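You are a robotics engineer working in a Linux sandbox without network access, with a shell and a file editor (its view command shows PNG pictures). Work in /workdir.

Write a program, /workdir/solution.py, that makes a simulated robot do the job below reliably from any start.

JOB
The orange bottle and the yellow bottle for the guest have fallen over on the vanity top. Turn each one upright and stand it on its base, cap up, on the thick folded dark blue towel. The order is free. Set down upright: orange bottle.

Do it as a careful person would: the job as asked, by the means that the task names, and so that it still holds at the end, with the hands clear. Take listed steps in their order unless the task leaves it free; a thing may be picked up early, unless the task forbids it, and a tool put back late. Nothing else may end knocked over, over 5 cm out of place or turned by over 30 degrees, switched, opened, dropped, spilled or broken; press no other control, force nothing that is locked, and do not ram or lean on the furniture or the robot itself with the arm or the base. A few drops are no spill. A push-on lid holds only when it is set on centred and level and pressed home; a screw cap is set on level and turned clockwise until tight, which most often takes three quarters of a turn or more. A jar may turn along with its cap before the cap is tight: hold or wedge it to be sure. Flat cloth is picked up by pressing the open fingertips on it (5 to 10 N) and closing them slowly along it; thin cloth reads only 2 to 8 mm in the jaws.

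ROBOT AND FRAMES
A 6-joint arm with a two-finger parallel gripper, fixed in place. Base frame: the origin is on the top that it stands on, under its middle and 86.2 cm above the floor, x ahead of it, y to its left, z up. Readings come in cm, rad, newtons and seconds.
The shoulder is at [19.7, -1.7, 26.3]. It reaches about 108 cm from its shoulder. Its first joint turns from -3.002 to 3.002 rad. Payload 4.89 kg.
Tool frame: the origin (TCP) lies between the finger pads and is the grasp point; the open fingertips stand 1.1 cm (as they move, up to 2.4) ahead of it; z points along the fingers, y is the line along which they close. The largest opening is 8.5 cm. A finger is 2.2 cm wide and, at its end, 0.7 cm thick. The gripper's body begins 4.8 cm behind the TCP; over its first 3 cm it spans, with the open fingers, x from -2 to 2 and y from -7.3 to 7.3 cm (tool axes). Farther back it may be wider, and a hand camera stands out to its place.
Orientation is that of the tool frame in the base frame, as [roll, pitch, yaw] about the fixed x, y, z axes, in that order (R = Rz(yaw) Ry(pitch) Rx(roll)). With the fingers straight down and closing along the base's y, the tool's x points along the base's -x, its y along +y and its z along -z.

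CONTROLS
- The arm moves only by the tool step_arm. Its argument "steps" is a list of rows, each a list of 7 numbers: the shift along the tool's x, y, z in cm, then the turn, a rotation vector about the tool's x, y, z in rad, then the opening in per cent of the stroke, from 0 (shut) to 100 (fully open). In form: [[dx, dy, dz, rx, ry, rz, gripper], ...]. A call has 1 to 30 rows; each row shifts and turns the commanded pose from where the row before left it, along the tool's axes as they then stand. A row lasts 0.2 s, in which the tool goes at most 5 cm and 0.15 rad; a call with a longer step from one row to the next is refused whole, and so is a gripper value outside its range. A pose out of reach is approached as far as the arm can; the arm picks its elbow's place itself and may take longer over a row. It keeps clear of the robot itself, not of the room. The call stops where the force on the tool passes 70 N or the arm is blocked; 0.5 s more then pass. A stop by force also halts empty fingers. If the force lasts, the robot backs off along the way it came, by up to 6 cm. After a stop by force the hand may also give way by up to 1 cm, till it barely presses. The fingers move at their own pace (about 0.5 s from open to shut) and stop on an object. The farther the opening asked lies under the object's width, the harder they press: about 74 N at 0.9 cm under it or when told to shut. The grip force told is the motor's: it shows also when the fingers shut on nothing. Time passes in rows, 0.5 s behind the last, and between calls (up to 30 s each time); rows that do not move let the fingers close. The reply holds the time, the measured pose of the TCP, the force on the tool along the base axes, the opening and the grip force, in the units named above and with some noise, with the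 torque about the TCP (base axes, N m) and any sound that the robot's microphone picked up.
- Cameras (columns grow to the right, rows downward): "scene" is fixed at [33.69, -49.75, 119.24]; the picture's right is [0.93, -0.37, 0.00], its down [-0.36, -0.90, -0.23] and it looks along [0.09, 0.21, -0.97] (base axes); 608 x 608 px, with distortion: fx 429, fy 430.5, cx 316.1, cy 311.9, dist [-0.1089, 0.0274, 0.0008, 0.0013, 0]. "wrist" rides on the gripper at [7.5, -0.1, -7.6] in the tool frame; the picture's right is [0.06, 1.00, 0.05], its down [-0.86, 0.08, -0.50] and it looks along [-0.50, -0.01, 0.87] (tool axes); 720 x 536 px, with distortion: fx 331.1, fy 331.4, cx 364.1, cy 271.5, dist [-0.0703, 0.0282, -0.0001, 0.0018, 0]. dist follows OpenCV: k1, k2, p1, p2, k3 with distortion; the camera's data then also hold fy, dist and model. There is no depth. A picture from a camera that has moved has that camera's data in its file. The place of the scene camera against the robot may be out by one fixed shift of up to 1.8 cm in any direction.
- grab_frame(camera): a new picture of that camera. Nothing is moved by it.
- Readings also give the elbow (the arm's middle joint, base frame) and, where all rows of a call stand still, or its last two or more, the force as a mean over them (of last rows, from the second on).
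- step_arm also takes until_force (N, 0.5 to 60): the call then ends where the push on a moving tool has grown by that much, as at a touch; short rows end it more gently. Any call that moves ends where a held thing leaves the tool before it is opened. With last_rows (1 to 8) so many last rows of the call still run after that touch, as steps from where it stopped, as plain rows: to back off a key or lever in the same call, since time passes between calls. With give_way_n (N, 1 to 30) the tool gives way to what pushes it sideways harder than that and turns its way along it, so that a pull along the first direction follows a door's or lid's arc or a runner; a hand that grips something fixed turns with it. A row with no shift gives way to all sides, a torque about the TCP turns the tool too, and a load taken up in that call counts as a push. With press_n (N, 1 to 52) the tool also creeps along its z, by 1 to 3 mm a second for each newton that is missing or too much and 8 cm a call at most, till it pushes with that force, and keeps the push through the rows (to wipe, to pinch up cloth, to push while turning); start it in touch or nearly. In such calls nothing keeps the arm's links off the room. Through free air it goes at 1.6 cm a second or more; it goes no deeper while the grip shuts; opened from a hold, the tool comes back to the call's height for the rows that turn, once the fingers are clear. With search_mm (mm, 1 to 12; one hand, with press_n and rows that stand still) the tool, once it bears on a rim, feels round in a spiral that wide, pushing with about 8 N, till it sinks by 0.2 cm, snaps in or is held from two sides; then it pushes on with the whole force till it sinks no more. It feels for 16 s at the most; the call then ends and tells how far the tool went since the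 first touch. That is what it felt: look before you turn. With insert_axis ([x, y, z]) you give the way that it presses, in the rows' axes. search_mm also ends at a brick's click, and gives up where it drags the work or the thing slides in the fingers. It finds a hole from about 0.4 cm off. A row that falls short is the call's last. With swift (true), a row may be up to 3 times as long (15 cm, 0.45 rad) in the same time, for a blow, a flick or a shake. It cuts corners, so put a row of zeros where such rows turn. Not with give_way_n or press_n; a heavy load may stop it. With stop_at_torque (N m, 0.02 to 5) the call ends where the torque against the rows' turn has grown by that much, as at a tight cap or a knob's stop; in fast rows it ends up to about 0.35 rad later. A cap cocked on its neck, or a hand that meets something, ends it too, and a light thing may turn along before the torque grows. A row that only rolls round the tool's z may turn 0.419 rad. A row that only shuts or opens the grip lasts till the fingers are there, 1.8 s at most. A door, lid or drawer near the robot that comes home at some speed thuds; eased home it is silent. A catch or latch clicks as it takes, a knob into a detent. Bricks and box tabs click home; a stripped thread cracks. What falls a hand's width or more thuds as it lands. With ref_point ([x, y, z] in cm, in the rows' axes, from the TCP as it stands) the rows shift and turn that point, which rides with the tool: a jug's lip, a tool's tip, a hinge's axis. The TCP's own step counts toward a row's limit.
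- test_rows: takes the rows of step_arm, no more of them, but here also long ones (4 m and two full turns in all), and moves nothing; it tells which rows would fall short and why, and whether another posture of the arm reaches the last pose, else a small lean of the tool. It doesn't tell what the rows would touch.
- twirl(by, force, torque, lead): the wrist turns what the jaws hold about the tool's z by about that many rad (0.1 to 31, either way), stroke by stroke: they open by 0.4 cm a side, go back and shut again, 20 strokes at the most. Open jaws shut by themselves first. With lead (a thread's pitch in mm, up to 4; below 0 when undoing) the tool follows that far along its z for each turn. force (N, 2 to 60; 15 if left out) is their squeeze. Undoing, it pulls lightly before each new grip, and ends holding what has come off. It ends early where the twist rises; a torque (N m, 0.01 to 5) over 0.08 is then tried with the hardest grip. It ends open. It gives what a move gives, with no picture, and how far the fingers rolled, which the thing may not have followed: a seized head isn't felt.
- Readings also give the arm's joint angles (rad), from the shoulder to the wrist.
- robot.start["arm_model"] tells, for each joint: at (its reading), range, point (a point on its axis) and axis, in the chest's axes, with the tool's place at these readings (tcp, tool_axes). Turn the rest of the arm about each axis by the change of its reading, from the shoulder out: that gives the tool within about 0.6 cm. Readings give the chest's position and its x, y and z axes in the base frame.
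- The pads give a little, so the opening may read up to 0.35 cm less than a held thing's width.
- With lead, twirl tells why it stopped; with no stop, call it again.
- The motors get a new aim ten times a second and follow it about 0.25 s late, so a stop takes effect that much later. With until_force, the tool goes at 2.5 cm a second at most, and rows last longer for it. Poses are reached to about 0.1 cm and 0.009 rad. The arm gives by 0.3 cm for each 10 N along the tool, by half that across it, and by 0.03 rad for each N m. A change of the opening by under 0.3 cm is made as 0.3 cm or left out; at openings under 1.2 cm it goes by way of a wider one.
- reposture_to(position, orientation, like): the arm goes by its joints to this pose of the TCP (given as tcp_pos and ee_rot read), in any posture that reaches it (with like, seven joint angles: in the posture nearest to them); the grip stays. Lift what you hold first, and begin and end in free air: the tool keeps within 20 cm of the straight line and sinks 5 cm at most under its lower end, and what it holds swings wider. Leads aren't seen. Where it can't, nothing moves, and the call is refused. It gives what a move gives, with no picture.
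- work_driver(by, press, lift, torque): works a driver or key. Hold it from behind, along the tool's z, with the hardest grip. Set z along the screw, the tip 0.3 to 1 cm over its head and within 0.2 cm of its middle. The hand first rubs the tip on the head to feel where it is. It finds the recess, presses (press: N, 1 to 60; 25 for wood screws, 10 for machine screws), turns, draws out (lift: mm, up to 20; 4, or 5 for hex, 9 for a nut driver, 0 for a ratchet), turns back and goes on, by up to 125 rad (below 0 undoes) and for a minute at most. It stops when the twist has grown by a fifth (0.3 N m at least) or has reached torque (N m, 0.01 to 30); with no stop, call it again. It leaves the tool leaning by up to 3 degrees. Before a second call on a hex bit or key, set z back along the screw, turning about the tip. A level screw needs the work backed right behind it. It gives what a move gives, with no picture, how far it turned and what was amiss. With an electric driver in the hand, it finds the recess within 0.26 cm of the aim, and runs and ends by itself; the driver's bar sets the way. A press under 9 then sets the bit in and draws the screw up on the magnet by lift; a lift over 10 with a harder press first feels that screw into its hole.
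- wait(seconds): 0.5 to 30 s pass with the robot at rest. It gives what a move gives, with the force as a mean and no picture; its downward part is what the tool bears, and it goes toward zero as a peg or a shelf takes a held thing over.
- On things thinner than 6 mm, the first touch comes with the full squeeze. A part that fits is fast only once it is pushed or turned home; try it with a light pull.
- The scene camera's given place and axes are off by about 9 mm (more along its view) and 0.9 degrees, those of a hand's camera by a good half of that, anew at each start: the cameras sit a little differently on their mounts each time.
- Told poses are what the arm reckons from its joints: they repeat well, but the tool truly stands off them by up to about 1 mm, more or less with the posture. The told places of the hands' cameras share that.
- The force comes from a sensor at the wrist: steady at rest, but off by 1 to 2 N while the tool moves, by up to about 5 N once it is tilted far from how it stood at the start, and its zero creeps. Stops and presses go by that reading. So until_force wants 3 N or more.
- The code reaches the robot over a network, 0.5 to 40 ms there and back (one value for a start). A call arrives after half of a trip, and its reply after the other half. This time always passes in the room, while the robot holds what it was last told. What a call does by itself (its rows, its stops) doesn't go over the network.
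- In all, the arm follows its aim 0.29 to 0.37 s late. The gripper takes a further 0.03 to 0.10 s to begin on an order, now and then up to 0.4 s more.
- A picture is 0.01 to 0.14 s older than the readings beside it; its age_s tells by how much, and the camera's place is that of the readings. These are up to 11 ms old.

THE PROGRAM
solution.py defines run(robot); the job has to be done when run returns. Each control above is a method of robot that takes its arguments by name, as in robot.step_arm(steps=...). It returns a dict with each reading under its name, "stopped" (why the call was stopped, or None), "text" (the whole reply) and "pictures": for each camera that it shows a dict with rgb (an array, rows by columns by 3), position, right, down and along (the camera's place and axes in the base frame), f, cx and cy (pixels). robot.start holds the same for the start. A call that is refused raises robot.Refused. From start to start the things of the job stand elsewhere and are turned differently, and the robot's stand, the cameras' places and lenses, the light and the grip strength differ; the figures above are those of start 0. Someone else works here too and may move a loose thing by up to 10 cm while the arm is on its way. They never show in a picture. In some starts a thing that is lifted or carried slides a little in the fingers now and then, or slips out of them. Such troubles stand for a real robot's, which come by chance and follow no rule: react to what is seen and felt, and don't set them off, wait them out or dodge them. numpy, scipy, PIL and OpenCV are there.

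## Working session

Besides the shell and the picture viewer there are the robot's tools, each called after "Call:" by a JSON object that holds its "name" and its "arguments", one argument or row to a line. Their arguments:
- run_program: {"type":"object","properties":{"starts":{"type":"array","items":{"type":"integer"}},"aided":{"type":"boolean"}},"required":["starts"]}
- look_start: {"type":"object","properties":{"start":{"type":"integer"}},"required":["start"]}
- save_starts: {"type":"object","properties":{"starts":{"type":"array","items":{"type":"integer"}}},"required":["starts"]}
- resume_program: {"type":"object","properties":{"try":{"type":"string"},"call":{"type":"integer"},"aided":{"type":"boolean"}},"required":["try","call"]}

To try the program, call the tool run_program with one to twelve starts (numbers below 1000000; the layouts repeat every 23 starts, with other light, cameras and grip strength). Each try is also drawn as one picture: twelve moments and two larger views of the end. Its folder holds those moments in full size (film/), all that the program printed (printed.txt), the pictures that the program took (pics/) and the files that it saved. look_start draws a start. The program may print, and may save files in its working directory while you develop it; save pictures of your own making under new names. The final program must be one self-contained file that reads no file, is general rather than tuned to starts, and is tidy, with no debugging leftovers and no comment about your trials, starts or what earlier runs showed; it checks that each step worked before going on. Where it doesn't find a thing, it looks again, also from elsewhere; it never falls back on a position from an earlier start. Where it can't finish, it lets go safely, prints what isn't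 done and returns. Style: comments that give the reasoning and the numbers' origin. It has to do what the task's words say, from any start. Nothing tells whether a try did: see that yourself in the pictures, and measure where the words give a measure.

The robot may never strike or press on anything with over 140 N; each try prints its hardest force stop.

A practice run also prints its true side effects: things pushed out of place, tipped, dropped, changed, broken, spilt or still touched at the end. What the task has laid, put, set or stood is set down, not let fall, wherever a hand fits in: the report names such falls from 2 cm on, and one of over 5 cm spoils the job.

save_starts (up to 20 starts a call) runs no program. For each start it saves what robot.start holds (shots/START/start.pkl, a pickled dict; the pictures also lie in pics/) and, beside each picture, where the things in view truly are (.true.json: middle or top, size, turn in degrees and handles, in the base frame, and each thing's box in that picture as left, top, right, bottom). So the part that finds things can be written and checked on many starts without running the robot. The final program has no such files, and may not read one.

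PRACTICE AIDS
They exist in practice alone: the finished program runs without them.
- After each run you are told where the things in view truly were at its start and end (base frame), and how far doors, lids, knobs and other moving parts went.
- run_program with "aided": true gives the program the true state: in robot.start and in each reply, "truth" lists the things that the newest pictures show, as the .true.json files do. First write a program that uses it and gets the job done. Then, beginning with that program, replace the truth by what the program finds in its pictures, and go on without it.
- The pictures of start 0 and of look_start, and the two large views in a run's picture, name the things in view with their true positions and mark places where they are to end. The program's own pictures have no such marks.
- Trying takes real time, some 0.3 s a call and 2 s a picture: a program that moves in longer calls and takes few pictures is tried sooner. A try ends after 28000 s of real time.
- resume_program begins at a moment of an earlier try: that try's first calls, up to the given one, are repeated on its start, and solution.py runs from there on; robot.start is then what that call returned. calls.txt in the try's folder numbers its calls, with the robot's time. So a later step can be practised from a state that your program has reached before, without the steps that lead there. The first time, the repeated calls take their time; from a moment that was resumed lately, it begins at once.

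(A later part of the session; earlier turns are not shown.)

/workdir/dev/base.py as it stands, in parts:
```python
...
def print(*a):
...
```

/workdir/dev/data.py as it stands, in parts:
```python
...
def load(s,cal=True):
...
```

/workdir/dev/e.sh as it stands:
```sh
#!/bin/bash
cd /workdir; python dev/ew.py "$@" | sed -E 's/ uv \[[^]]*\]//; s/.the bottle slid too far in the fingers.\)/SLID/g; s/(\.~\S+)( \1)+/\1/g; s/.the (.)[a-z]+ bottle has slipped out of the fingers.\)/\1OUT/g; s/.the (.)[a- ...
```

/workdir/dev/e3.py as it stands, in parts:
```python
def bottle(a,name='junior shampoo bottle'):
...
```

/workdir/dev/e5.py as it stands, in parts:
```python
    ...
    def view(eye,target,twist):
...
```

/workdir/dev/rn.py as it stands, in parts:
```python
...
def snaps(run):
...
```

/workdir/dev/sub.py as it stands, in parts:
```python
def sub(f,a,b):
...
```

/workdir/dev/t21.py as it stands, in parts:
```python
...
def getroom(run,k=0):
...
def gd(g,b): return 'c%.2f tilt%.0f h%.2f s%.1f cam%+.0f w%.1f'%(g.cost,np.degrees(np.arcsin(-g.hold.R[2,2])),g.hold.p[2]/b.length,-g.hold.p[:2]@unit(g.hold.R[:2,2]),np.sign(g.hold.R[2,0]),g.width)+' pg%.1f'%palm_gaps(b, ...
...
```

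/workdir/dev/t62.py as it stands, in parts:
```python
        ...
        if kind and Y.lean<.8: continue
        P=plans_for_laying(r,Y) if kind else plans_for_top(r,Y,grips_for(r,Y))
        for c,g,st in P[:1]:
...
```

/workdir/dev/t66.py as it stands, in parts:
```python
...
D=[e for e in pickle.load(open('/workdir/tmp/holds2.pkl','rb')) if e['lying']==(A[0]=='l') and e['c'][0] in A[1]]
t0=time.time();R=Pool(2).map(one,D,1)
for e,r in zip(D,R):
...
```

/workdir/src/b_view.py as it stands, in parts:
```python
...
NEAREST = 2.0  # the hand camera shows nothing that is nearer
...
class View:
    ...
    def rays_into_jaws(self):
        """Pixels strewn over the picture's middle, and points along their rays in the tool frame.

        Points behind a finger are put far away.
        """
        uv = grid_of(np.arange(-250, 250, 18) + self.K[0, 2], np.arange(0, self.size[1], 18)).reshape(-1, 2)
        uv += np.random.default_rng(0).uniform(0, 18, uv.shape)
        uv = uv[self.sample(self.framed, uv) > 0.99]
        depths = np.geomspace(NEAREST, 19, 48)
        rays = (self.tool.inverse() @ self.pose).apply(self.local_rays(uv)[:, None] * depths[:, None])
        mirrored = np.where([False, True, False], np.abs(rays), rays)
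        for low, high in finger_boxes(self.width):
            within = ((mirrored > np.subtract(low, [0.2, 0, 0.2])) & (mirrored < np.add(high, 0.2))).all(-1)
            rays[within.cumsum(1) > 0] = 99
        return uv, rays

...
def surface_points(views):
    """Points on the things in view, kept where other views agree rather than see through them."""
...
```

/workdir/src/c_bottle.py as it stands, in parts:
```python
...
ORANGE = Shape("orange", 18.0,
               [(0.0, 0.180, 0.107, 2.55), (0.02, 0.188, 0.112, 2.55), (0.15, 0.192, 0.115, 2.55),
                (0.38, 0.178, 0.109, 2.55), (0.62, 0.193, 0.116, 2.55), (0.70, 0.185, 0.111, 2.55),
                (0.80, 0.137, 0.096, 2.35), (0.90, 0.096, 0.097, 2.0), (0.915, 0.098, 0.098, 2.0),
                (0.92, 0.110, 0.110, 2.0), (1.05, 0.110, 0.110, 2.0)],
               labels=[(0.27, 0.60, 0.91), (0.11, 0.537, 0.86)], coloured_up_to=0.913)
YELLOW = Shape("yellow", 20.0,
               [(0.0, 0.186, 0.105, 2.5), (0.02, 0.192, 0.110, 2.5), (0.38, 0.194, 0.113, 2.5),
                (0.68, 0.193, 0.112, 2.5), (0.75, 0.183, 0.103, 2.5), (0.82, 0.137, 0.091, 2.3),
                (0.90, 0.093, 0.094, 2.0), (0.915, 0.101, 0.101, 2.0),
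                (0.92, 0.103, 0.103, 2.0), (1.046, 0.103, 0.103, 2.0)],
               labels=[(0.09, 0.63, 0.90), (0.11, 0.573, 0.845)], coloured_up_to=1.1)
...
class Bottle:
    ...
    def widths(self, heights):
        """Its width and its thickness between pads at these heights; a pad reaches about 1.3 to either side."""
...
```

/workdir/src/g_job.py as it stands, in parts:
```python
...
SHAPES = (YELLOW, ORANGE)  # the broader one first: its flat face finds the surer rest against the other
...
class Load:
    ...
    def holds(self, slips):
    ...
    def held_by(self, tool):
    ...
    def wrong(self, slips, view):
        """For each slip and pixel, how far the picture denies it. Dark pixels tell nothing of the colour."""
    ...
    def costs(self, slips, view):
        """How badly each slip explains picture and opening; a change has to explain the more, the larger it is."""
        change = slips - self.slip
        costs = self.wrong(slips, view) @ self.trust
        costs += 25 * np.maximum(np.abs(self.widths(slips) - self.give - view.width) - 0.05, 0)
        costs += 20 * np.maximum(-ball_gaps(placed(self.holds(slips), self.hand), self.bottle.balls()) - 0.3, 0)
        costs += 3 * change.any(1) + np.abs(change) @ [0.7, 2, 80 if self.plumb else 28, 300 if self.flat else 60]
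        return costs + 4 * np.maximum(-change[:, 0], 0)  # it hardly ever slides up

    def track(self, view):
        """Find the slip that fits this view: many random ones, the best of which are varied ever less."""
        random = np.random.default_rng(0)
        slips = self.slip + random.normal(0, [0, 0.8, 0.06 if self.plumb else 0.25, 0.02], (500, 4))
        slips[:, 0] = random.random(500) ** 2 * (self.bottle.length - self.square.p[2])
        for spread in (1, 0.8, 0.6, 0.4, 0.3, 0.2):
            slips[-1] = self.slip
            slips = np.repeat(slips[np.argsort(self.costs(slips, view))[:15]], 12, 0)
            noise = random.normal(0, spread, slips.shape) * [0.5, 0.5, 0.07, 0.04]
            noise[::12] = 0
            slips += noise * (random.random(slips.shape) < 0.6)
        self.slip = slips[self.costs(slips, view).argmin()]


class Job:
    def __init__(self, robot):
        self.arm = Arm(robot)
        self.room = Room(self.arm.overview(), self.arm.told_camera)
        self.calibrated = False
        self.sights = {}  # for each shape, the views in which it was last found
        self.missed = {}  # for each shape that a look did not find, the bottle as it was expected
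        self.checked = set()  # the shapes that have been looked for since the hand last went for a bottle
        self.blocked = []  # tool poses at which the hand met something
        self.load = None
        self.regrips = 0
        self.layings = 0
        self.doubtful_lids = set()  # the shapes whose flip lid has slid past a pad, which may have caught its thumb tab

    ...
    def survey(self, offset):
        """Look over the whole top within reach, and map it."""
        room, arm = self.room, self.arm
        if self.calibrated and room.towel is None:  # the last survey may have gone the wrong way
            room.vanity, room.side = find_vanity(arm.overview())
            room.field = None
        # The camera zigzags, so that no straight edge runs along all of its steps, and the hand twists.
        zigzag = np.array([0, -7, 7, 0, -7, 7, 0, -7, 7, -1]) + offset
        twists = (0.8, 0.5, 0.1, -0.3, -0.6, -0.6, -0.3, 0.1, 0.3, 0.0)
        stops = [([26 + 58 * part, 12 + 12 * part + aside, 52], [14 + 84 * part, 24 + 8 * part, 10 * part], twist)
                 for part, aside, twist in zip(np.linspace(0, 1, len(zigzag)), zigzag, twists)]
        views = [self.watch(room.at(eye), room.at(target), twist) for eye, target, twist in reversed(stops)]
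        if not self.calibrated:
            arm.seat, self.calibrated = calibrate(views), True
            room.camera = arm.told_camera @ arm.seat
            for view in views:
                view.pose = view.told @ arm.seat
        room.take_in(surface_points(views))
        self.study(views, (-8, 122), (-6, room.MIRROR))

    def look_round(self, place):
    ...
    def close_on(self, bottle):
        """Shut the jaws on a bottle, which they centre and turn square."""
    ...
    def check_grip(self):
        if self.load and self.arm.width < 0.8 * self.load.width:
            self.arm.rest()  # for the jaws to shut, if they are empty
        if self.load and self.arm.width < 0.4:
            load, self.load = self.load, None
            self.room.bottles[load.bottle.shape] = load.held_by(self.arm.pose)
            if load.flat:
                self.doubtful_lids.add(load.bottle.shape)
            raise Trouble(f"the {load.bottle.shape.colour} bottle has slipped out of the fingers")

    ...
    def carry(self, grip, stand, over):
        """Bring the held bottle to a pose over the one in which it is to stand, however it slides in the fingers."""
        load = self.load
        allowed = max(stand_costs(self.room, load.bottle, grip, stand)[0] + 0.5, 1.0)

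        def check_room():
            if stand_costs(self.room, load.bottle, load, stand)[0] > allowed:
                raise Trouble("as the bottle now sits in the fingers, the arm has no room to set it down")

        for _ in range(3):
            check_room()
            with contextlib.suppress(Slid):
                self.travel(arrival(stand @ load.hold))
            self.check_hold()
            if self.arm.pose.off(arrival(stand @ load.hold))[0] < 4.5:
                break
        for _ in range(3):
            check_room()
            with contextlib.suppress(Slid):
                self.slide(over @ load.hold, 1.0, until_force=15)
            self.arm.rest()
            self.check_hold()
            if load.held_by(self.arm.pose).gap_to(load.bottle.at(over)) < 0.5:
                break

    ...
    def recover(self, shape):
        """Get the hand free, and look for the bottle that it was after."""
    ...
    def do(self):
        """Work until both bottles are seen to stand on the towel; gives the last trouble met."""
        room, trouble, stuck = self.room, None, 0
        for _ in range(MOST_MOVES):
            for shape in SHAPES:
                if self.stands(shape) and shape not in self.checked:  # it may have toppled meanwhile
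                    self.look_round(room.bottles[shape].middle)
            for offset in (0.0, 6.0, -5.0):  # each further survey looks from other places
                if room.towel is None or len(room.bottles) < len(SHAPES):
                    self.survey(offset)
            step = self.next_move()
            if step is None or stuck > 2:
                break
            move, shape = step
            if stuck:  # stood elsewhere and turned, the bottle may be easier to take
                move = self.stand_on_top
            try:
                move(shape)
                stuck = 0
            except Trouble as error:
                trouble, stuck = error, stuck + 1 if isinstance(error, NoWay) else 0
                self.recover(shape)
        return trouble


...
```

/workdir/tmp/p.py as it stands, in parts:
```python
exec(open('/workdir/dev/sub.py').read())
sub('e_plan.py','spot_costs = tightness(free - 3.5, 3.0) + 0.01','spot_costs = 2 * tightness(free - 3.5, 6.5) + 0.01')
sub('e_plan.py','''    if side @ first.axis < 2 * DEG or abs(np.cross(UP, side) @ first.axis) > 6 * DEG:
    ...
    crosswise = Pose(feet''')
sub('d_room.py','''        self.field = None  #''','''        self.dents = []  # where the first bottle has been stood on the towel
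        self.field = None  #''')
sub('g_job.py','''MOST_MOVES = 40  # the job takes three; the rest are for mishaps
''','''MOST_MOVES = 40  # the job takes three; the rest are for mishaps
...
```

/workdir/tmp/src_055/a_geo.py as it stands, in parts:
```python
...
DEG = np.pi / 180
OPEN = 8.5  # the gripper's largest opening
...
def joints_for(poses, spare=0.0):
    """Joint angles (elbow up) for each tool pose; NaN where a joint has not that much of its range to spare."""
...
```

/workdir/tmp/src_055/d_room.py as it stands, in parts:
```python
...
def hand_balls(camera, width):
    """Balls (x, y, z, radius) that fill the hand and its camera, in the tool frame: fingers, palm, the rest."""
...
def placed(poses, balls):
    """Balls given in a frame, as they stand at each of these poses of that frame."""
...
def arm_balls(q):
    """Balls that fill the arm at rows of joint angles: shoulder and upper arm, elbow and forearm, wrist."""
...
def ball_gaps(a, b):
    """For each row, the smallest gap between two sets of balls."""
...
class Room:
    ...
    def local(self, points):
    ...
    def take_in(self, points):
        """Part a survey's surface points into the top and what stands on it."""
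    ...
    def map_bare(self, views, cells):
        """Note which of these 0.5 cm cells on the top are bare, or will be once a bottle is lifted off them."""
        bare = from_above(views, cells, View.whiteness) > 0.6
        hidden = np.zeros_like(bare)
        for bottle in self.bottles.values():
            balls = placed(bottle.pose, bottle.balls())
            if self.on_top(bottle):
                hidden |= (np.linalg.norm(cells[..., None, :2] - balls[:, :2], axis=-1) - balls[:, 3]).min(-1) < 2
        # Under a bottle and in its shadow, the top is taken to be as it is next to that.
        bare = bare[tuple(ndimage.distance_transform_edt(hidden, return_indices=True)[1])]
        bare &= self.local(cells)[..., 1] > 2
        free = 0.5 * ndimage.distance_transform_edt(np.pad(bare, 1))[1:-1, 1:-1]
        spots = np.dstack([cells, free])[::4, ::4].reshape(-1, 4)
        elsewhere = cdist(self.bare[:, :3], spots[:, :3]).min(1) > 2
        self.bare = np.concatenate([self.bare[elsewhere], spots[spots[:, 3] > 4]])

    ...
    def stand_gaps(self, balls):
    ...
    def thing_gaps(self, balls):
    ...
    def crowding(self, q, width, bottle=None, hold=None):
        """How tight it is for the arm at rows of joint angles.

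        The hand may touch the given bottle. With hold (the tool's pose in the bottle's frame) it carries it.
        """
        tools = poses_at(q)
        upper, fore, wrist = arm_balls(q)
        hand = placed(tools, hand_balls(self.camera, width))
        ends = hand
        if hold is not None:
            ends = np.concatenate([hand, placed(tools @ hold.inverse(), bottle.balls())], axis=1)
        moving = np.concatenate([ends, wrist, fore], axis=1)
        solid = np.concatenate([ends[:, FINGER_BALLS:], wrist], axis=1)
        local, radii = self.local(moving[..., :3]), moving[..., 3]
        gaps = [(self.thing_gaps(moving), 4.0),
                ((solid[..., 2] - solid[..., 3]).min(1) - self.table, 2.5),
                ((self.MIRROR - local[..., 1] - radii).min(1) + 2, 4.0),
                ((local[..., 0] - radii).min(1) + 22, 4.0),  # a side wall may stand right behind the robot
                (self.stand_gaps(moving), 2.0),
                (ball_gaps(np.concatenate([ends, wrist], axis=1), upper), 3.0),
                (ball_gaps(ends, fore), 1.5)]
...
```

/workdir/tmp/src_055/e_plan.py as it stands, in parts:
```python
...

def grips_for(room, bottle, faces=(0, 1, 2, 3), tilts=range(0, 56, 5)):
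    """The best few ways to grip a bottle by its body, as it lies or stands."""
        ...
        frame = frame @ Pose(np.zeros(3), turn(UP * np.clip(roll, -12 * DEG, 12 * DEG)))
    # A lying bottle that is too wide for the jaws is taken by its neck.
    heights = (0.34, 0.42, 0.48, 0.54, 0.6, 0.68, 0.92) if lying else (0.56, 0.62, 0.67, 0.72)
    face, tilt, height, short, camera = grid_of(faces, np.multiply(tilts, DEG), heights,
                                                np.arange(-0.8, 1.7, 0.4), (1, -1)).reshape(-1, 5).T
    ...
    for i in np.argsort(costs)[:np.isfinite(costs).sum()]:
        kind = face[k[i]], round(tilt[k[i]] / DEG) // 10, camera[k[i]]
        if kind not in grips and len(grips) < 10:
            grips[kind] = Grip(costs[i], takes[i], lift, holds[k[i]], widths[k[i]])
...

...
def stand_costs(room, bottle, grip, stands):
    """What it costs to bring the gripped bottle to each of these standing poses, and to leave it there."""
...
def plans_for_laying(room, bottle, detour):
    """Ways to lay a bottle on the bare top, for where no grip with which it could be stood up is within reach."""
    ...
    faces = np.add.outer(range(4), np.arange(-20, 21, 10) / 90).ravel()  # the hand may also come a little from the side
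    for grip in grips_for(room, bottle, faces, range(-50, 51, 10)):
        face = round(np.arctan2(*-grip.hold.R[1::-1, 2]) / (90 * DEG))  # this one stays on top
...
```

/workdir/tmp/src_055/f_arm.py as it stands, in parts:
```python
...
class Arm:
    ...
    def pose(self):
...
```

View /workdir/tmp/a.png

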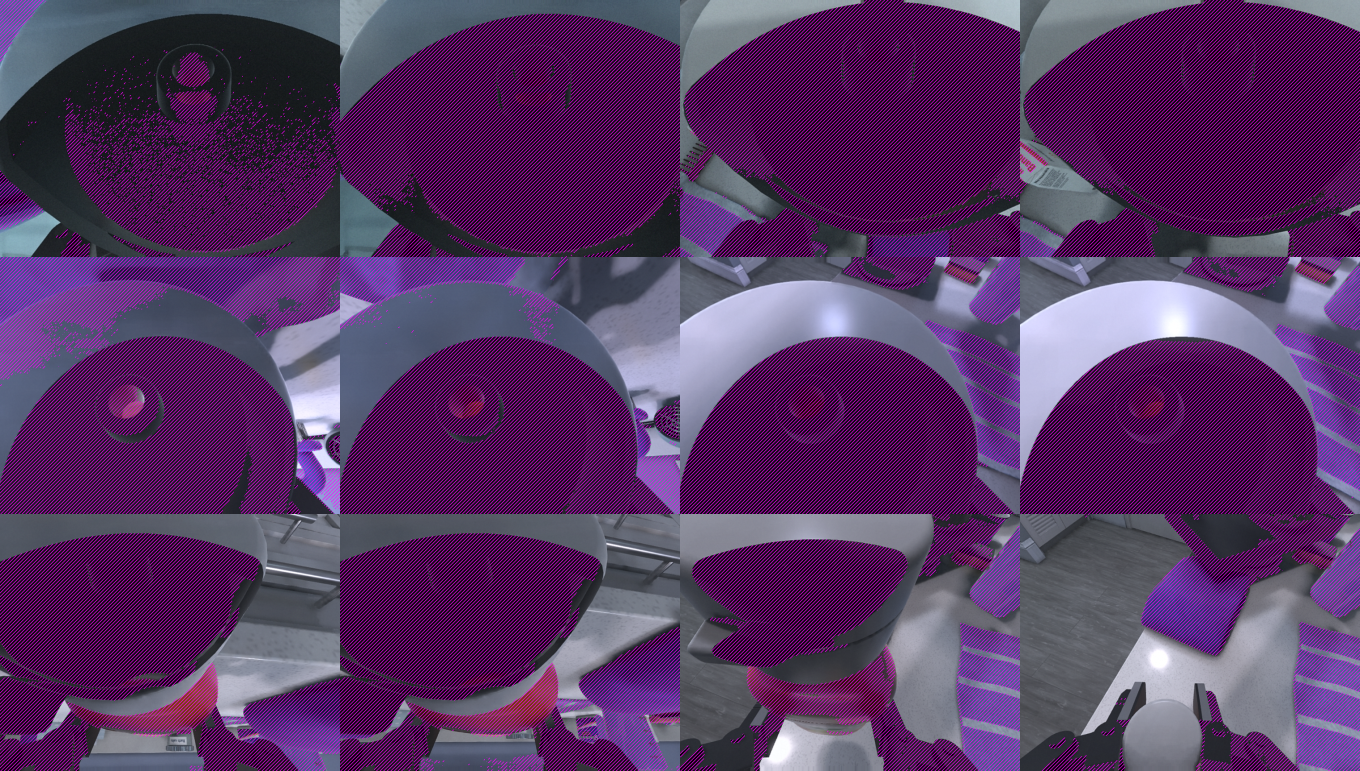

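```bash
cd /workdir && python - <<'E'
exec(open('/workdir/dev/sub.py').read())
sub('b_view.py',"depths = np.geomspace(NEAREST, 19, 48)","depths = np.geomspace(NEAREST + 0.7, 19, 42)  # with a margin for the error of the bottle's place")
sub('dev/t66.py',"t0=time.time();R=Pool","if 'ONLY' in globals(): D=[e for e in D if ONLY(e)]\nt0=time.time();R=Pool")
sub('d_room.py','''        gaps = [(self.thing_gaps(moving), 4.0),
''','''        gaps = [(self.thing_gaps(ends), 4.0),
                (self.thing_gaps(np.concatenate([wrist, fore], axis=1)), 9.0),  # the map lacks thin spouts and handles
''')
sub('g_job.py',"allowed = max(stand_costs(self.room, load.bottle, grip, stand)[0] + 0.5, 1.0)","allowed = stand_costs(self.room, load.bottle, grip, stand)[0] + 1.2  # one more gap may shrink to a touch")
E
python dev/t66.py l oy "ONLY=lambda e:float(e['hd'][4:7])>28" | tail
cat > /tmp/a.py <<'E'
exec(open('/workdir/dev/t21.py').read().split("if __name__")[0])
for f in ('f_arm','g_job'): exec(open('/workdir/src/%s.py'%f).read())
class FA:
    def __init__(s,v): s.v=v;s.pose=v.tool;s.width=v.width
    def grip(s,w): pass
    def look(s): return s.v
get,_=snaps('055_start1032');r=getroom('055_start1032',3)
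j=Job.__new__(Job);j.arm=FA(get(41));L=j.close_on(r.bottles[ORANGE])
for k in range(42,48): L.track(get(k));print(k,L.slip*[1,1,57,57],L.held_by(get(k).tool).pose.p)
E
python /tmp/a.py
```

```text
34/7 o 73 76 39. true(7.8,2.4,1) err al5.8 sh4.9 ft4.6
34/9 o 27 30 29. true(0.1,-0.0,-0) err al0.1 sh0.4 ft1.4
38/6 o 43 46 29. true(0.0,-1.3,-14) err al-0.0 sh-0.8 ft0.3
38/6 o 53 56 30. true(0.8,-0.7,-4) err al0.8 sh0.2 ft2.2
39/8 y 125 128 30. true(0.6,-0.4,-1) err al0.3 sh0.6 ft1.5
7 mean [1.02 0.93 1.13 2.47 0.76] p90 [2.77 2.41 3.2  7.13 1.74] 61s
22 mean [0.13 0.14 0.27 0.93 0.74] p90 [0.23 0.38 0.66 3.82 1.37] 61s
42 [0. 0. 0. 0.] [36.32 -9.43  7.08]
43 [ 3.77  0.3  -1.45 -0.24] [46.45 -9.38  5.19]
44 [ 3.77  0.3  -1.45 -0.24] [46.35 -9.38  5.25]
45 [ 7.75 -1.18 -2.33 -0.21] [ 40.23 -11.95   1.02]
46 [ 7.75 -1.18 -2.33 -0.21] [39.55 -7.    1.07]
47 [ 7.75 -1.18 -2.33 -0.21] [47.11 -5.38  1.13]
```

```bash
cd /workdir && cat >> /tmp/a.py <<'E'
L=j.close_on(r.bottles[ORANGE]);v=get(43)
for al in (0,2,3,4,5,6,7,7.5,8,8.5,9):
    S=np.array([[al,ac,0,0] for ac in np.arange(-2,1.1,.25)]);c=L.costs(S,v);i=c.argmin();print(al,S[i,1],'%.1f'%c[i],'pix %.1f'%(L.wrong(S,v)@L.trust)[i],'w %.2f'%(L.widths(S)[i]-L.give-v.width))
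E
python /tmp/a.py | tail -11
```

```text
0 0.0 49.1 pix 45.8 w -0.18
2 0.25 32.6 pix 24.8 w -0.17
3 0.25 26.6 pix 18.1 w -0.17
4 0.5 25.7 pix 13.8 w -0.25
5 0.5 25.5 pix 9.7 w -0.38
6 0.75 24.6 pix 8.0 w -0.36
7 1.0 25.7 pix 7.0 w -0.40
7.5 1.0 27.0 pix 8.0 w -0.40
8 1.0 25.1 pix 6.0 w -0.39
8.5 1.0 25.5 pix 6.0 w -0.39
9 1.0 27.8 pix 8.0 w -0.39
```

```bash
cd /workdir && python - <<'E'
exec(open('/workdir/dev/sub.py').read())
sub('g_job.py','''        change = slips - self.slip
''','''        change, holds = slips - self.slip, self.holds(slips)
        slack = np.where(holds.p[:, 2] > 0.95 * self.bottle.length, 0.45, 0.05)  # the lid's hinge and tab stand out
''')
sub('g_job.py',"- self.give - view.width) - 0.05, 0)","- self.give - view.width) - slack, 0)")
sub('g_job.py',"-ball_gaps(placed(self.holds(slips), self.hand)","-ball_gaps(placed(holds, self.hand)")
sub('g_job.py',"** 2 * (self.bottle.length - self.square.p[2])","** 2 * (1.1 * self.bottle.length - self.square.p[2])")
sub('dev/t62.py',"plans_for_laying(r,Y) if","plans_for_laying(r,Y,4.5) if")
E
python /tmp/a.py | head -6; python dev/t62.py 055_start2300; grep -v "^ *[0-9.]* *\(#\|snap\)" runs/055_start2300/log.txt | cut -c1-220 | head -30
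```

```text
42 [0. 0. 0. 0.] [36.32 -9.43  7.08]
43 [7.63 0.91 0.95 0.03] [47.64 -9.32  1.32]
44 [7.63 0.91 0.95 0.03] [47.54 -9.33  1.37]
45 [7.63 0.91 0.95 0.03] [42.2  -9.65  1.06]
46 [7.63 0.91 0.95 0.03] [41.62 -9.22  1.08]
47 [7.63 0.91 0.95 0.03] [45.02 -3.18  1.13]
055_start2300 [ 17.73 -20.64   2.24] 91 20.0 axis [ 0.31  0.95 -0.01] out [4. 0. 4.]
    lay 7.61 c2.76 tilt-20 h0.34 s0.0 cam+1 w7.7 pg1.7 roll 0 [-1.74  0.3   2.65  2.62  1.52  0.14] 0.52 2s
  34.8 survey (21s) table -0.05 towel (81.8,4.2,5.5)(24.0,17.7) None 
         y(18,-21,2) lean 90.7 L 20.0 
         o(58,-10,3) lean 91.0 L 18.0
  34.8     test row 9, 10, 11, 12, 13, 14, 15, 16 (row 9: the arm would meet the robot's body; short by 0.8 cm and 0.0 rad; another posture of the arm reaches the last pose) | would fall short: row 9, 10, 11, 12, 13, 14,
  34.8     test row 9, 10, 11, 12, 13, 14, 15, 16, 17 (row 9: the arm would meet the robot's body; short by 0.8 cm and 0.0 rad; another posture of the arm reaches the last pose) | would fall short: row 9, 10, 11, 12, 13,
  34.8     test row 10, 11, 12, 13, 14, 15, 16, 17, 18, 19 (row 10: the arm would meet the robot's body; short by 3.9 cm and 0.0 rad; another posture of the arm reaches the last pose) | would fall short: row 10, 11, 12, 
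  34.8     test row 9, 10, 11, 12, 13, 14, 15, 16, 17, 18, 19, 20, 21, 22, 23, 24, 25, 26, 27, 28 (row 9: the arm would meet the robot's body; short by 0.8 cm and 0.0 rad; another posture of the arm reaches the last pose
  34.8     test row 9, 10, 11, 12, 13, 14, 15, 16 (row 9: the arm would meet the robot's body; short by 0.8 cm and 0.0 rad; another posture of the arm reaches the last pose) | would fall short: row 9, 10, 11, 12, 13, 14,
  34.8     test row 9, 10, 11, 12, 13, 14, 15, 16, 17, 18, 19, 20, 21, 22, 23, 24, 25, 26, 27, 28 (row 9: the arm would meet the robot's body; short by 0.8 cm and 0.0 rad; another posture of the arm reaches the last pose
  34.8     test row 10, 11, 12, 13, 14, 15, 16, 17, 18, 19, 20, 21, 22, 23, 24, 25, 26, 27, 28 (row 10: the arm would meet the robot's body; short by 3.9 cm and 0.0 rad; another posture of the arm reaches the last pose) 
  34.8     test row 10, 11, 12, 13, 14, 15, 16, 17, 18, 19 (row 10: the arm would meet the robot's body; short by 3.9 cm and 0.0 rad; another posture of the arm reaches the last pose) | would fall short: row 10, 11, 12, 
  34.8     test row 10, 11, 12, 13, 14, 15, 16, 17, 18, 19, 20, 21, 22, 23, 24, 25, 26, 27, 28 (row 10: the arm would meet the robot's body; short by 3.9 cm and 0.0 rad; another posture of the arm reaches the last pose) 
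  34.8     test row 10, 11, 12, 13, 14, 15 (row 10: the arm would meet the robot's body; short by 3.9 cm and 0.0 rad; another posture of the arm reaches the last pose) | would fall short: row 10, 11, 12, 13, 14, 15 (row 
  34.8     test row 9, 10, 11, 12 (row 9: the arm would meet the robot's body; short by 2.5 cm and 0.0 rad; another posture of the arm reaches the last pose) | would fall short: row 9, 10, 11, 12 (row 9: the arm would me
  34.8     test row 9, 10, 11, 12, 13, 14, 15, 16, 17, 18, 19, 20, 21, 22, 23, 24, 25, 26, 27, 28 (row 9: the arm would meet the robot's body; short by 0.8 cm and 0.0 rad; another posture of the arm reaches the last pose
  34.8     test row 9, 10, 11, 12, 13, 14, 15, 16, 17, 18, 19, 20, 21, 22, 23, 24, 25 (row 9: the arm would meet the robot's body; short by 2.5 cm and 0.0 rad; another posture of the arm reaches the last pose) | would fa
  34.8     test row 9, 10, 11, 12, 13, 14, 15, 16, 17, 18, 19, 20, 21, 22, 23 (row 9: the arm would meet the robot's body; short by 0.8 cm and 0.0 rad; another posture of the arm reaches the last pose) | would fall short
  34.8     test row 9, 10, 11 (row 9: the arm would meet the robot's body; short by 0.8 cm and 0.0 rad; another posture of the arm reaches the last pose) | would fall short: row 9, 10, 11 (row 9: the arm would meet t
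  34.8     test row 9, 10, 11, 12, 13, 14, 15, 16, 17, 18, 19, 20, 21, 22, 23 (row 9: the arm would meet the robot's body; short by 2.5 cm and 0.0 rad; another posture of the arm reaches the last pose) | would fall short
  34.8     test row 9, 10 (row 9: the arm would meet the robot's body; short by 1.5 cm and 0.0 rad; another posture of the arm reaches the last pose) | would fall short: row 9, 10 (row 9: the arm would meet the r
  34.8     test row 9, 10, 11, 12, 13, 14, 15, 16, 17, 18, 19, 20, 21, 22, 23, 24, 25, 26, 27, 28 (row 9: the arm would meet the robot's body; short by 2.5 cm and 0.0 rad; another posture of the arm reaches the last pose
  34.8     test row 9, 10, 11, 12 (row 9: the arm would meet the robot's body; short by 2.5 cm and 0.0 rad; another posture of the arm reaches the last pose) | would fall short: row 9, 10, 11, 12 (row 9: the arm would me
  34.8     test row 9, 10, 11, 12, 13, 14 (row 9: the arm would meet the robot's body; short by 1.5 cm and 0.0 rad; another posture of the arm reaches the last pose) | would fall short: row 9, 10, 11, 12, 13, 14 (row 9: 
  34.8     test row 9, 10, 11, 12, 13 (row 9: the arm would meet the robot's body; short by 0.9 cm and 0.0 rad; another posture of the arm reaches the last pose) | would fall short: row 9, 10, 11, 12, 13 (row 9: the arm 
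  34.8     test row 10, 11, 12, 13, 14, 15, 16, 17, 18, 19, 20, 21, 22, 23 (row 10: the arm would meet the robot's body; short by 3.9 cm and 0.0 rad; another posture of the arm reaches the last pose) | would fall short: 
  34.8     test row 9, 10, 11, 12 (row 9: the arm would meet the robot's body; short by 2.5 cm and 0.0 rad; another posture of the arm reaches the last pose) | would fall short: row 9, 10, 11, 12 (row 9: the arm would me
  34.8     test row 9, 10, 11, 12, 13, 14, 15, 16, 17, 18, 19, 20, 21, 22, 23, 24, 25, 26, 27, 28 (row 9: the arm would meet the robot's body; short by 1.5 cm and 0.0 rad; another posture of the arm reaches the last pose
  34.8     test row 9, 10, 11, 12, 13, 14, 15, 16, 17, 18, 19, 20, 21, 22, 23, 24, 25 (row 9: the arm would meet the robot's body; short by 2.5 cm and 0.0 rad; another posture of the arm reaches the last pose) | would fa
  34.8     test row 9, 10, 11, 12, 13, 14, 15, 16, 17, 18, 19, 20, 21, 22, 23 (row 9: the arm would meet the robot's body; short by 2.5 cm and 0.0 rad; another posture of the arm reaches the last pose) | would fall short
  34.8     test row 9, 10, 11, 12, 13, 14, 15, 16, 17, 18, 19, 20, 21, 22, 23, 24, 25, 26, 27, 28 (row 9: the arm would meet the robot's body; short by 1.5 cm and 0.0 rad; another posture of the arm reaches the last pose
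```

```bash
cd /workdir && cat > /tmp/b.py <<'E'
exec(open('/workdir/dev/t21.py').read().split("if __name__")[0])
r=getroom('055_start2300',0);Y=r.bottles[YELLOW]
faces = np.add.outer(range(4), np.arange(-20, 21, 10) / 90).ravel()
for g in grips_for(r,Y,faces,range(-50,51,10)):
    B=placed(g.take,hand_balls(r.camera,OPEN));gp=r.stand_gaps(B[:,None]);q=joints_for(g.take)
    A=np.concatenate(arm_balls(q)[1:],1)[0];ga=r.stand_gaps(A[:,None])
    print(gd(g,Y),'hand',gp.argmin(),'%.1f'%gp.min(),'arm %.1f'%ga.min(),'self %.1f'%ball_gaps(np.concatenate([B[None],arm_balls(q)[2]],1),arm_balls(q)[0])[0],q[0])
E
python /tmp/b.py; grep -l "meet the robot" runs/*/log.txt | tr '\n' ' '
```

```text
c2.76 tilt-20 h0.34 s0.0 cam+1 w7.7 pg1.7 hand 10 0.7 arm 1.3 self 6.4 [-1.74  0.3   2.65  2.62  1.52  0.14]
c3.00 tilt-20 h0.34 s0.8 cam+1 w7.7 pg2.7 hand 9 0.7 arm 3.9 self 8.9 [-1.61  0.29  2.58  2.5   1.64  0.32]
c3.62 tilt-10 h0.34 s0.8 cam+1 w7.7 pg3.1 hand 9 0.1 arm 4.7 self 5.5 [-1.56  0.28  2.67  2.74  1.68  0.35]
c3.99 tilt-10 h0.34 s0.0 cam+1 w7.7 pg2.2 hand 10 0.2 arm 2.5 self 2.8 [-1.7   0.31  2.75  2.89  1.56  0.08]
c4.12 tilt-10 h0.34 s1.2 cam+1 w7.7 pg3.6 hand 9 0.4 arm 7.5 self 8.8 [-1.43  0.31  2.58  2.58  1.81  0.52]
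c4.48 tilt-10 h0.34 s0.8 cam-1 w7.7 pg3.1 hand 8 0.1 arm 4.7 self 5.5 [-1.56  0.28  2.67  2.74  1.68 -2.79]
c4.90 tilt-20 h0.42 s1.6 cam+1 w7.7 pg3.7 hand 9 -0.0 arm 7.4 self 10.5 [-1.44  0.31  2.53  2.39  1.77  0.45]
c5.00 tilt0 h0.34 s1.2 cam+1 w7.7 pg3.9 hand 9 0.2 arm 8.3 self 5.3 [-1.35  0.34  2.68  2.88  1.89  0.45]
c5.06 tilt-10 h0.34 s1.6 cam-1 w7.7 pg4.0 hand 8 0.5 arm 7.5 self 9.0 [-1.43  0.29  2.58  2.56  1.8  -2.62]
c5.09 tilt0 h0.34 s1.2 cam-1 w7.7 pg3.9 hand 8 0.2 arm 8.3 self 5.3 [-1.35  0.34  2.68  2.88  1.89 -2.69]
runs/010_start15/log.txt runs/032_start5/log.txt runs/033_start0/log.txt runs/033_start10/log.txt runs/033_start12/log.txt runs/033_start13/log.txt runs/033_start7/log.txt runs/034_start0/log.txt runs/034_start1/log.txt runs/034_start13/log.txt runs/034_start6/log.txt runs/034_start7/log.txt runs/034_start9/log.txt runs/036_start16/log.txt runs/036_start19/log.txt runs/036_start6/log.txt runs/037_start16/log.txt runs/037_start18/log.txt runs/037_start19/log.txt runs/037_start20/log.txt runs/037_start21/log.txt runs/037_start22/log.txt runs/038_start2/log.txt runs/038_start20/log.txt runs/038_start21/log.txt runs/038_start6/log.txt runs/039_start10/log.txt runs/039_start11/log.txt runs/039_start14/log.txt runs/039_start15/log.txt runs/039_start18/log.txt runs/039_start19/log.txt runs/039_start3/log.txt runs/041_start23/log.txt runs/041_start25/log.txt runs/041_start28/log.txt runs/041_start29/log.txt runs/041_start32/log.txt runs/041_start35/log.txt runs/042_start31/log.txt runs/042_start39/log.txt runs/042_start40/log.txt runs/042_start41/log.txt runs/042_start43/log.txt runs/042_start44/log.txt runs/042_start45/log.txt runs/042_start55/log.txt runs/042_start58/log.txt runs/047_start39/log.txt runs/047_start42/log.txt runs/047_start43/log.txt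 runs/047_start47/log.txt runs/047_start49/log.txt runs/047_start50/log.txt runs/047_start51/log.txt runs/051_start2024/log.txt runs/051_start2038/log.txt runs/051_start2338/log.txt runs/051_start46/log.txt runs/055_start1032/log.txt runs/055_start2300/log.txt runs/055_start2361/log.txt runs/055_start3000/log.txt runs/055_start3001/log.txt runs/055_start3002/log.txt runs/055_start3006/log.txt runs/055_start3007/log.txt runs/055_start3008/log.txt 
```

```bash
cd /workdir && python - <<'E'
exec(open('/workdir/dev/sub.py').read())
sub('e_plan.py','''    # A lying bottle that is too wide for the jaws is taken by its neck.
    heights = (0.34, 0.42''','''    # A lying bottle is taken by its foot or neck if its middle is out of reach, or too wide for the jaws.
    heights = (0.22, 0.34, 0.42''')
sub('e_plan.py',"// 10, camera[k[i]]\n","// 10, camera[k[i]], height[k[i]] < 0.3\n")
sub('g_job.py','''        self.calibrated = False
''','''        self.calibrated = False
        self.mapped = False  # whether the last survey still holds
''')
sub('g_job.py','''        room.take_in(surface_points(views))
''','''        room.take_in(surface_points(views))
        self.mapped = True
''')
sub('g_job.py','''            load, self.load = self.load, None
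''','''            load, self.load = self.load, None
            self.mapped &= self.arm.pose.p[2] < 12  # falling from higher up, it may have moved other things
''')
sub('g_job.py',"if room.towel is None or len(room.bottles) < len(SHAPES):","if not self.mapped or room.towel is None or len(room.bottles) < len(SHAPES):")
sub('g_job.py','''                self.recover(shape)
''','''                self.mapped &= stuck != 1
                self.recover(shape)
''')
E
python /tmp/b.py;python dev/t62.py 055_start2300; python dev/t21.py 055_start3000 055_start3001 055_start3003 055_start3007
```

```text
c2.76 tilt-20 h0.34 s0.0 cam+1 w7.7 pg1.7 hand 10 0.7 arm 1.3 self 6.4 [-1.74  0.3   2.65  2.62  1.52  0.14]
c3.00 tilt-20 h0.34 s0.8 cam+1 w7.7 pg2.7 hand 9 0.7 arm 3.9 self 8.9 [-1.61  0.29  2.58  2.5   1.64  0.32]
c3.25 tilt-10 h0.22 s0.4 cam+1 w7.7 pg2.7 hand 21 1.8 arm 1.8 self 4.6 [-1.73  0.29  2.7   2.83  1.55  0.15]
c3.40 tilt-10 h0.22 s0.8 cam+1 w7.7 pg3.1 hand 10 2.4 arm 4.3 self 7.3 [-1.59  0.3   2.62  2.71  1.69  0.32]
c3.62 tilt-10 h0.34 s0.8 cam+1 w7.7 pg3.1 hand 9 0.1 arm 4.7 self 5.5 [-1.56  0.28  2.67  2.74  1.68  0.35]
c3.69 tilt0 h0.22 s0.4 cam+1 w7.7 pg3.0 hand 10 1.2 arm 5.1 self 4.0 [-1.54  0.36  2.72  3.03  1.74  0.34]
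c3.82 tilt-20 h0.22 s0.0 cam+1 w7.7 pg1.7 hand 21 2.2 arm 0.7 self 8.5 [-1.75  0.32  2.59  2.58  1.53  0.13]
c3.99 tilt-10 h0.34 s0.0 cam+1 w7.7 pg2.2 hand 10 0.2 arm 2.5 self 2.8 [-1.7   0.31  2.75  2.89  1.56  0.08]
c4.12 tilt-10 h0.34 s1.2 cam+1 w7.7 pg3.6 hand 9 0.4 arm 7.5 self 8.8 [-1.43  0.31  2.58  2.58  1.81  0.52]
c4.24 tilt0 h0.22 s1.2 cam+1 w7.7 pg3.9 hand 10 2.0 arm 8.1 self 7.4 [-1.4   0.34  2.62  2.81  1.88  0.51]
055_start2300 [ 17.73 -20.64   2.24] 91 20.0 axis [ 0.31  0.95 -0.01] out [4. 0. 4.]
    lay 7.61 c2.76 tilt-20 h0.34 s0.0 cam+1 w7.7 pg1.7 roll 0 [-1.74  0.3   2.65  2.62  1.52  0.14] 0.52 2s
055_start3000 310
   top 1.78 c1.68 tilt0 h0.48 s0.4 cam+1 w4.5 pg1.5 uv [-21.1 -12. ] route 0.63 tight 6
   1st 2.68 c1.01 tilt25 h0.72 s-0.4 cam-1 w4.9 pg0.5 uv [ 2.7 -2.9] route 0.00 tight 0
   2nd 0.33 c0.08 tilt10 h0.67 s-0.4 cam+1 w4.5 pg0.8 uv [-2.3  2.2] route 0.07 tight 0
055_start3001 376
   top 0.06 c0.06 tilt10 h0.42 s0.4 cam+1 w4.3 pg1.2 uv [-24.3  -9.2] route 0.64 tight 7
   1st 2.12 c0.98 tilt25 h0.72 s-0.4 cam-1 w4.9 pg0.5 uv [ 2.8 -2.9] route 0.00 tight 0
   2nd 0.41 c0.02 tilt0 h0.67 s-0.4 cam+1 w4.5 pg0.7 uv [-2.3  2.1] route 0.08 tight 0
055_start3003 363
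   top 10.77 c3.66 tilt30 h0.34 s1.2 cam+1 w6.7 pg2.9 uv [16.3 22.5] route 0.64 tight 5
   1st 2.62 c0.96 tilt25 h0.72 s-0.8 cam-1 w4.6 pg0.4 uv [-2.8  1.4] route 0.00 tight 0
   2nd 0.76 c0.28 tilt15 h0.67 s-0.8 cam+1 w4.2 pg0.7 uv [ 2.8 -2.3] route 0.08 tight 0
055_start3007 395
   top 0.17 c0.03 tilt20 h0.42 s0.4 cam+1 w3.5 pg1.4 uv [ -3.  -24.1] route 0.00 tight 0
   1st 2.71 c0.90 tilt25 h0.67 s-0.8 cam-1 w4.0 pg0.6 uv [2.5 1.3] route 0.00 tight 0
   2nd 1.11 c0.27 tilt20 h0.67 s-0.8 cam+1 w3.6 pg1.2 uv [-2.2 -1.8] route 0.05 tight 0
```

```bash
cd /workdir && dev/e.sh 055_start3003 055_start3000| cut -c1-200; python dev/t71.py 055_start3003:0 055_start3000:0; cat > /tmp/c.py <<'E'
exec(open('/workdir/dev/t21.py').read().split("if __name__")[0])
r=getroom('055_start3003',0);O=r.bottles[ORANGE];print(O.middle,O.axis,O.length)
for g in grips_for(r,O): print(gd(g,O),joints_for(g.take)[0])
E
python /tmp/c.py
```

```text
== 055_start3003 
 37.4 4.30 t40 h.42 s1.6 c- w6.6 . . . on_top OK 
 125.2 0.98 t25 h.72 s-0.8 c- w4.5 . . . . LOOK first OK 
 230.7 0.06 t10 h.67 s-0.8 c+ w4.1 . . . . LOOK second OK
== 055_start3000 
 35.8 1.68 t0 h.48 s0.4 c+ w4.4 (0.2,-0,-0.5) on_top OK 
 110.4 1.14 t30 h.72 s-0.4 c- w4.9 . . . . LOOK first OK 
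 215.5 0.02 t0 h.67 s-0.4 c+ w4.5 . . . . LOOK second OK
[53.55  8.66  1.4 ] [-1.   -0.08 -0.02] 18.033920386521885
c2.98 tilt0 h0.22 s0.8 cam+1 w6.9 pg3.5 [-0.09  0.6   2.09  2.71  1.57 -0.16]
c3.05 tilt10 h0.22 s0.8 cam+1 w6.9 pg3.3 [-0.1   0.61  2.21  3.01  1.54 -0.17]
c3.12 tilt20 h0.22 s0.8 cam+1 w6.9 pg2.9 [-0.12  0.66  2.3   3.33  1.5  -0.18]
c3.15 tilt0 h0.34 s0.8 cam+1 w6.7 pg3.6 [-0.09  0.57  2.15  2.75  1.57 -0.17]
c3.23 tilt10 h0.34 s0.8 cam+1 w6.7 pg3.3 [-0.11  0.59  2.27  3.05  1.53 -0.18]
c3.29 tilt20 h0.34 s0.8 cam+1 w6.7 pg2.8 [-0.13  0.65  2.36  3.38  1.5  -0.19]
c3.50 tilt30 h0.22 s1.2 cam+1 w6.9 pg3.0 [-0.14  0.75  2.37  3.65  1.46 -0.18]
c3.66 tilt0 h0.22 s0.8 cam-1 w6.9 pg3.5 [-0.09  0.6   2.09  2.71  1.57  2.98]
c3.66 tilt30 h0.34 s1.2 cam+1 w6.7 pg2.9 [-0.15  0.75  2.43  3.71  1.45 -0.19]
c3.68 tilt10 h0.22 s0.8 cam-1 w6.9 pg3.3 [-0.1   0.61  2.21  3.01  1.54  2.97]
```

View /workdir/tmp/a.png

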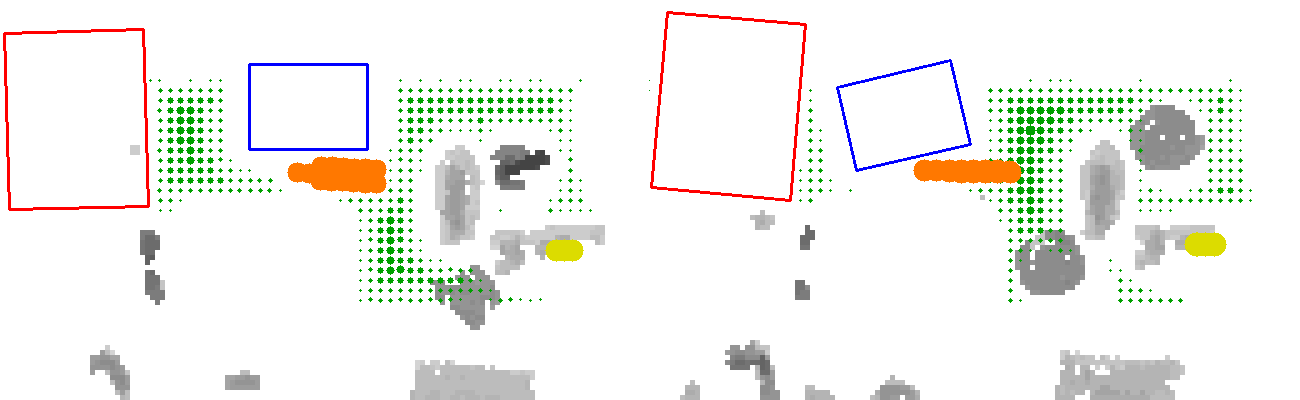

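```bash
cd /workdir && python - <<'E'
exec(open('/workdir/dev/sub.py').read())
sub('e_plan.py',"tilts=range(0, 56, 5)):","tilts=range(0, 56, 5), more_heights=()):")
sub('e_plan.py','''    # A lying bottle is taken by its foot or neck if its middle is out of reach, or too wide for the jaws.
    heights = (0.22, 0.34, 0.42''','''    # A lying bottle that is too wide for the jaws is taken by its neck.
    heights = (0.34, 0.42''')
sub('e_plan.py',"np.multiply(tilts, DEG), heights,","np.multiply(tilts, DEG), heights + more_heights,")
sub('e_plan.py',"grips_for(room, bottle, faces, range(-50, 51, 10))","grips_for(room, bottle, faces, range(-50, 51, 10), (0.22,))")
sub('d_room.py',"        bare &= self.local(cells)[..., 1] > 2\n","        bare &= (self.local(cells)[..., 1] > 2) & (self.thing_gaps(np.insert(cells, 3, 0, 2)[:, :, None] + [0, 0, 2, 0]) > 0.5)\n")
E
python dev/t21.py 055_start3003; ./build.sh dev
```

```text
055_start3003 363
   top 4.48 c4.30 tilt40 h0.42 s1.6 cam-1 w6.7 pg2.6 uv [16.3 22.5] route 0.57 tight 9
   1st 2.45 c0.96 tilt25 h0.72 s-0.8 cam-1 w4.6 pg0.4 uv [-2.8  1.4] route 0.00 tight 0
   2nd 0.58 c0.06 tilt10 h0.67 s-0.8 cam+1 w4.2 pg0.6 uv [ 2.8 -2.3] route 0.09 tight 0
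```

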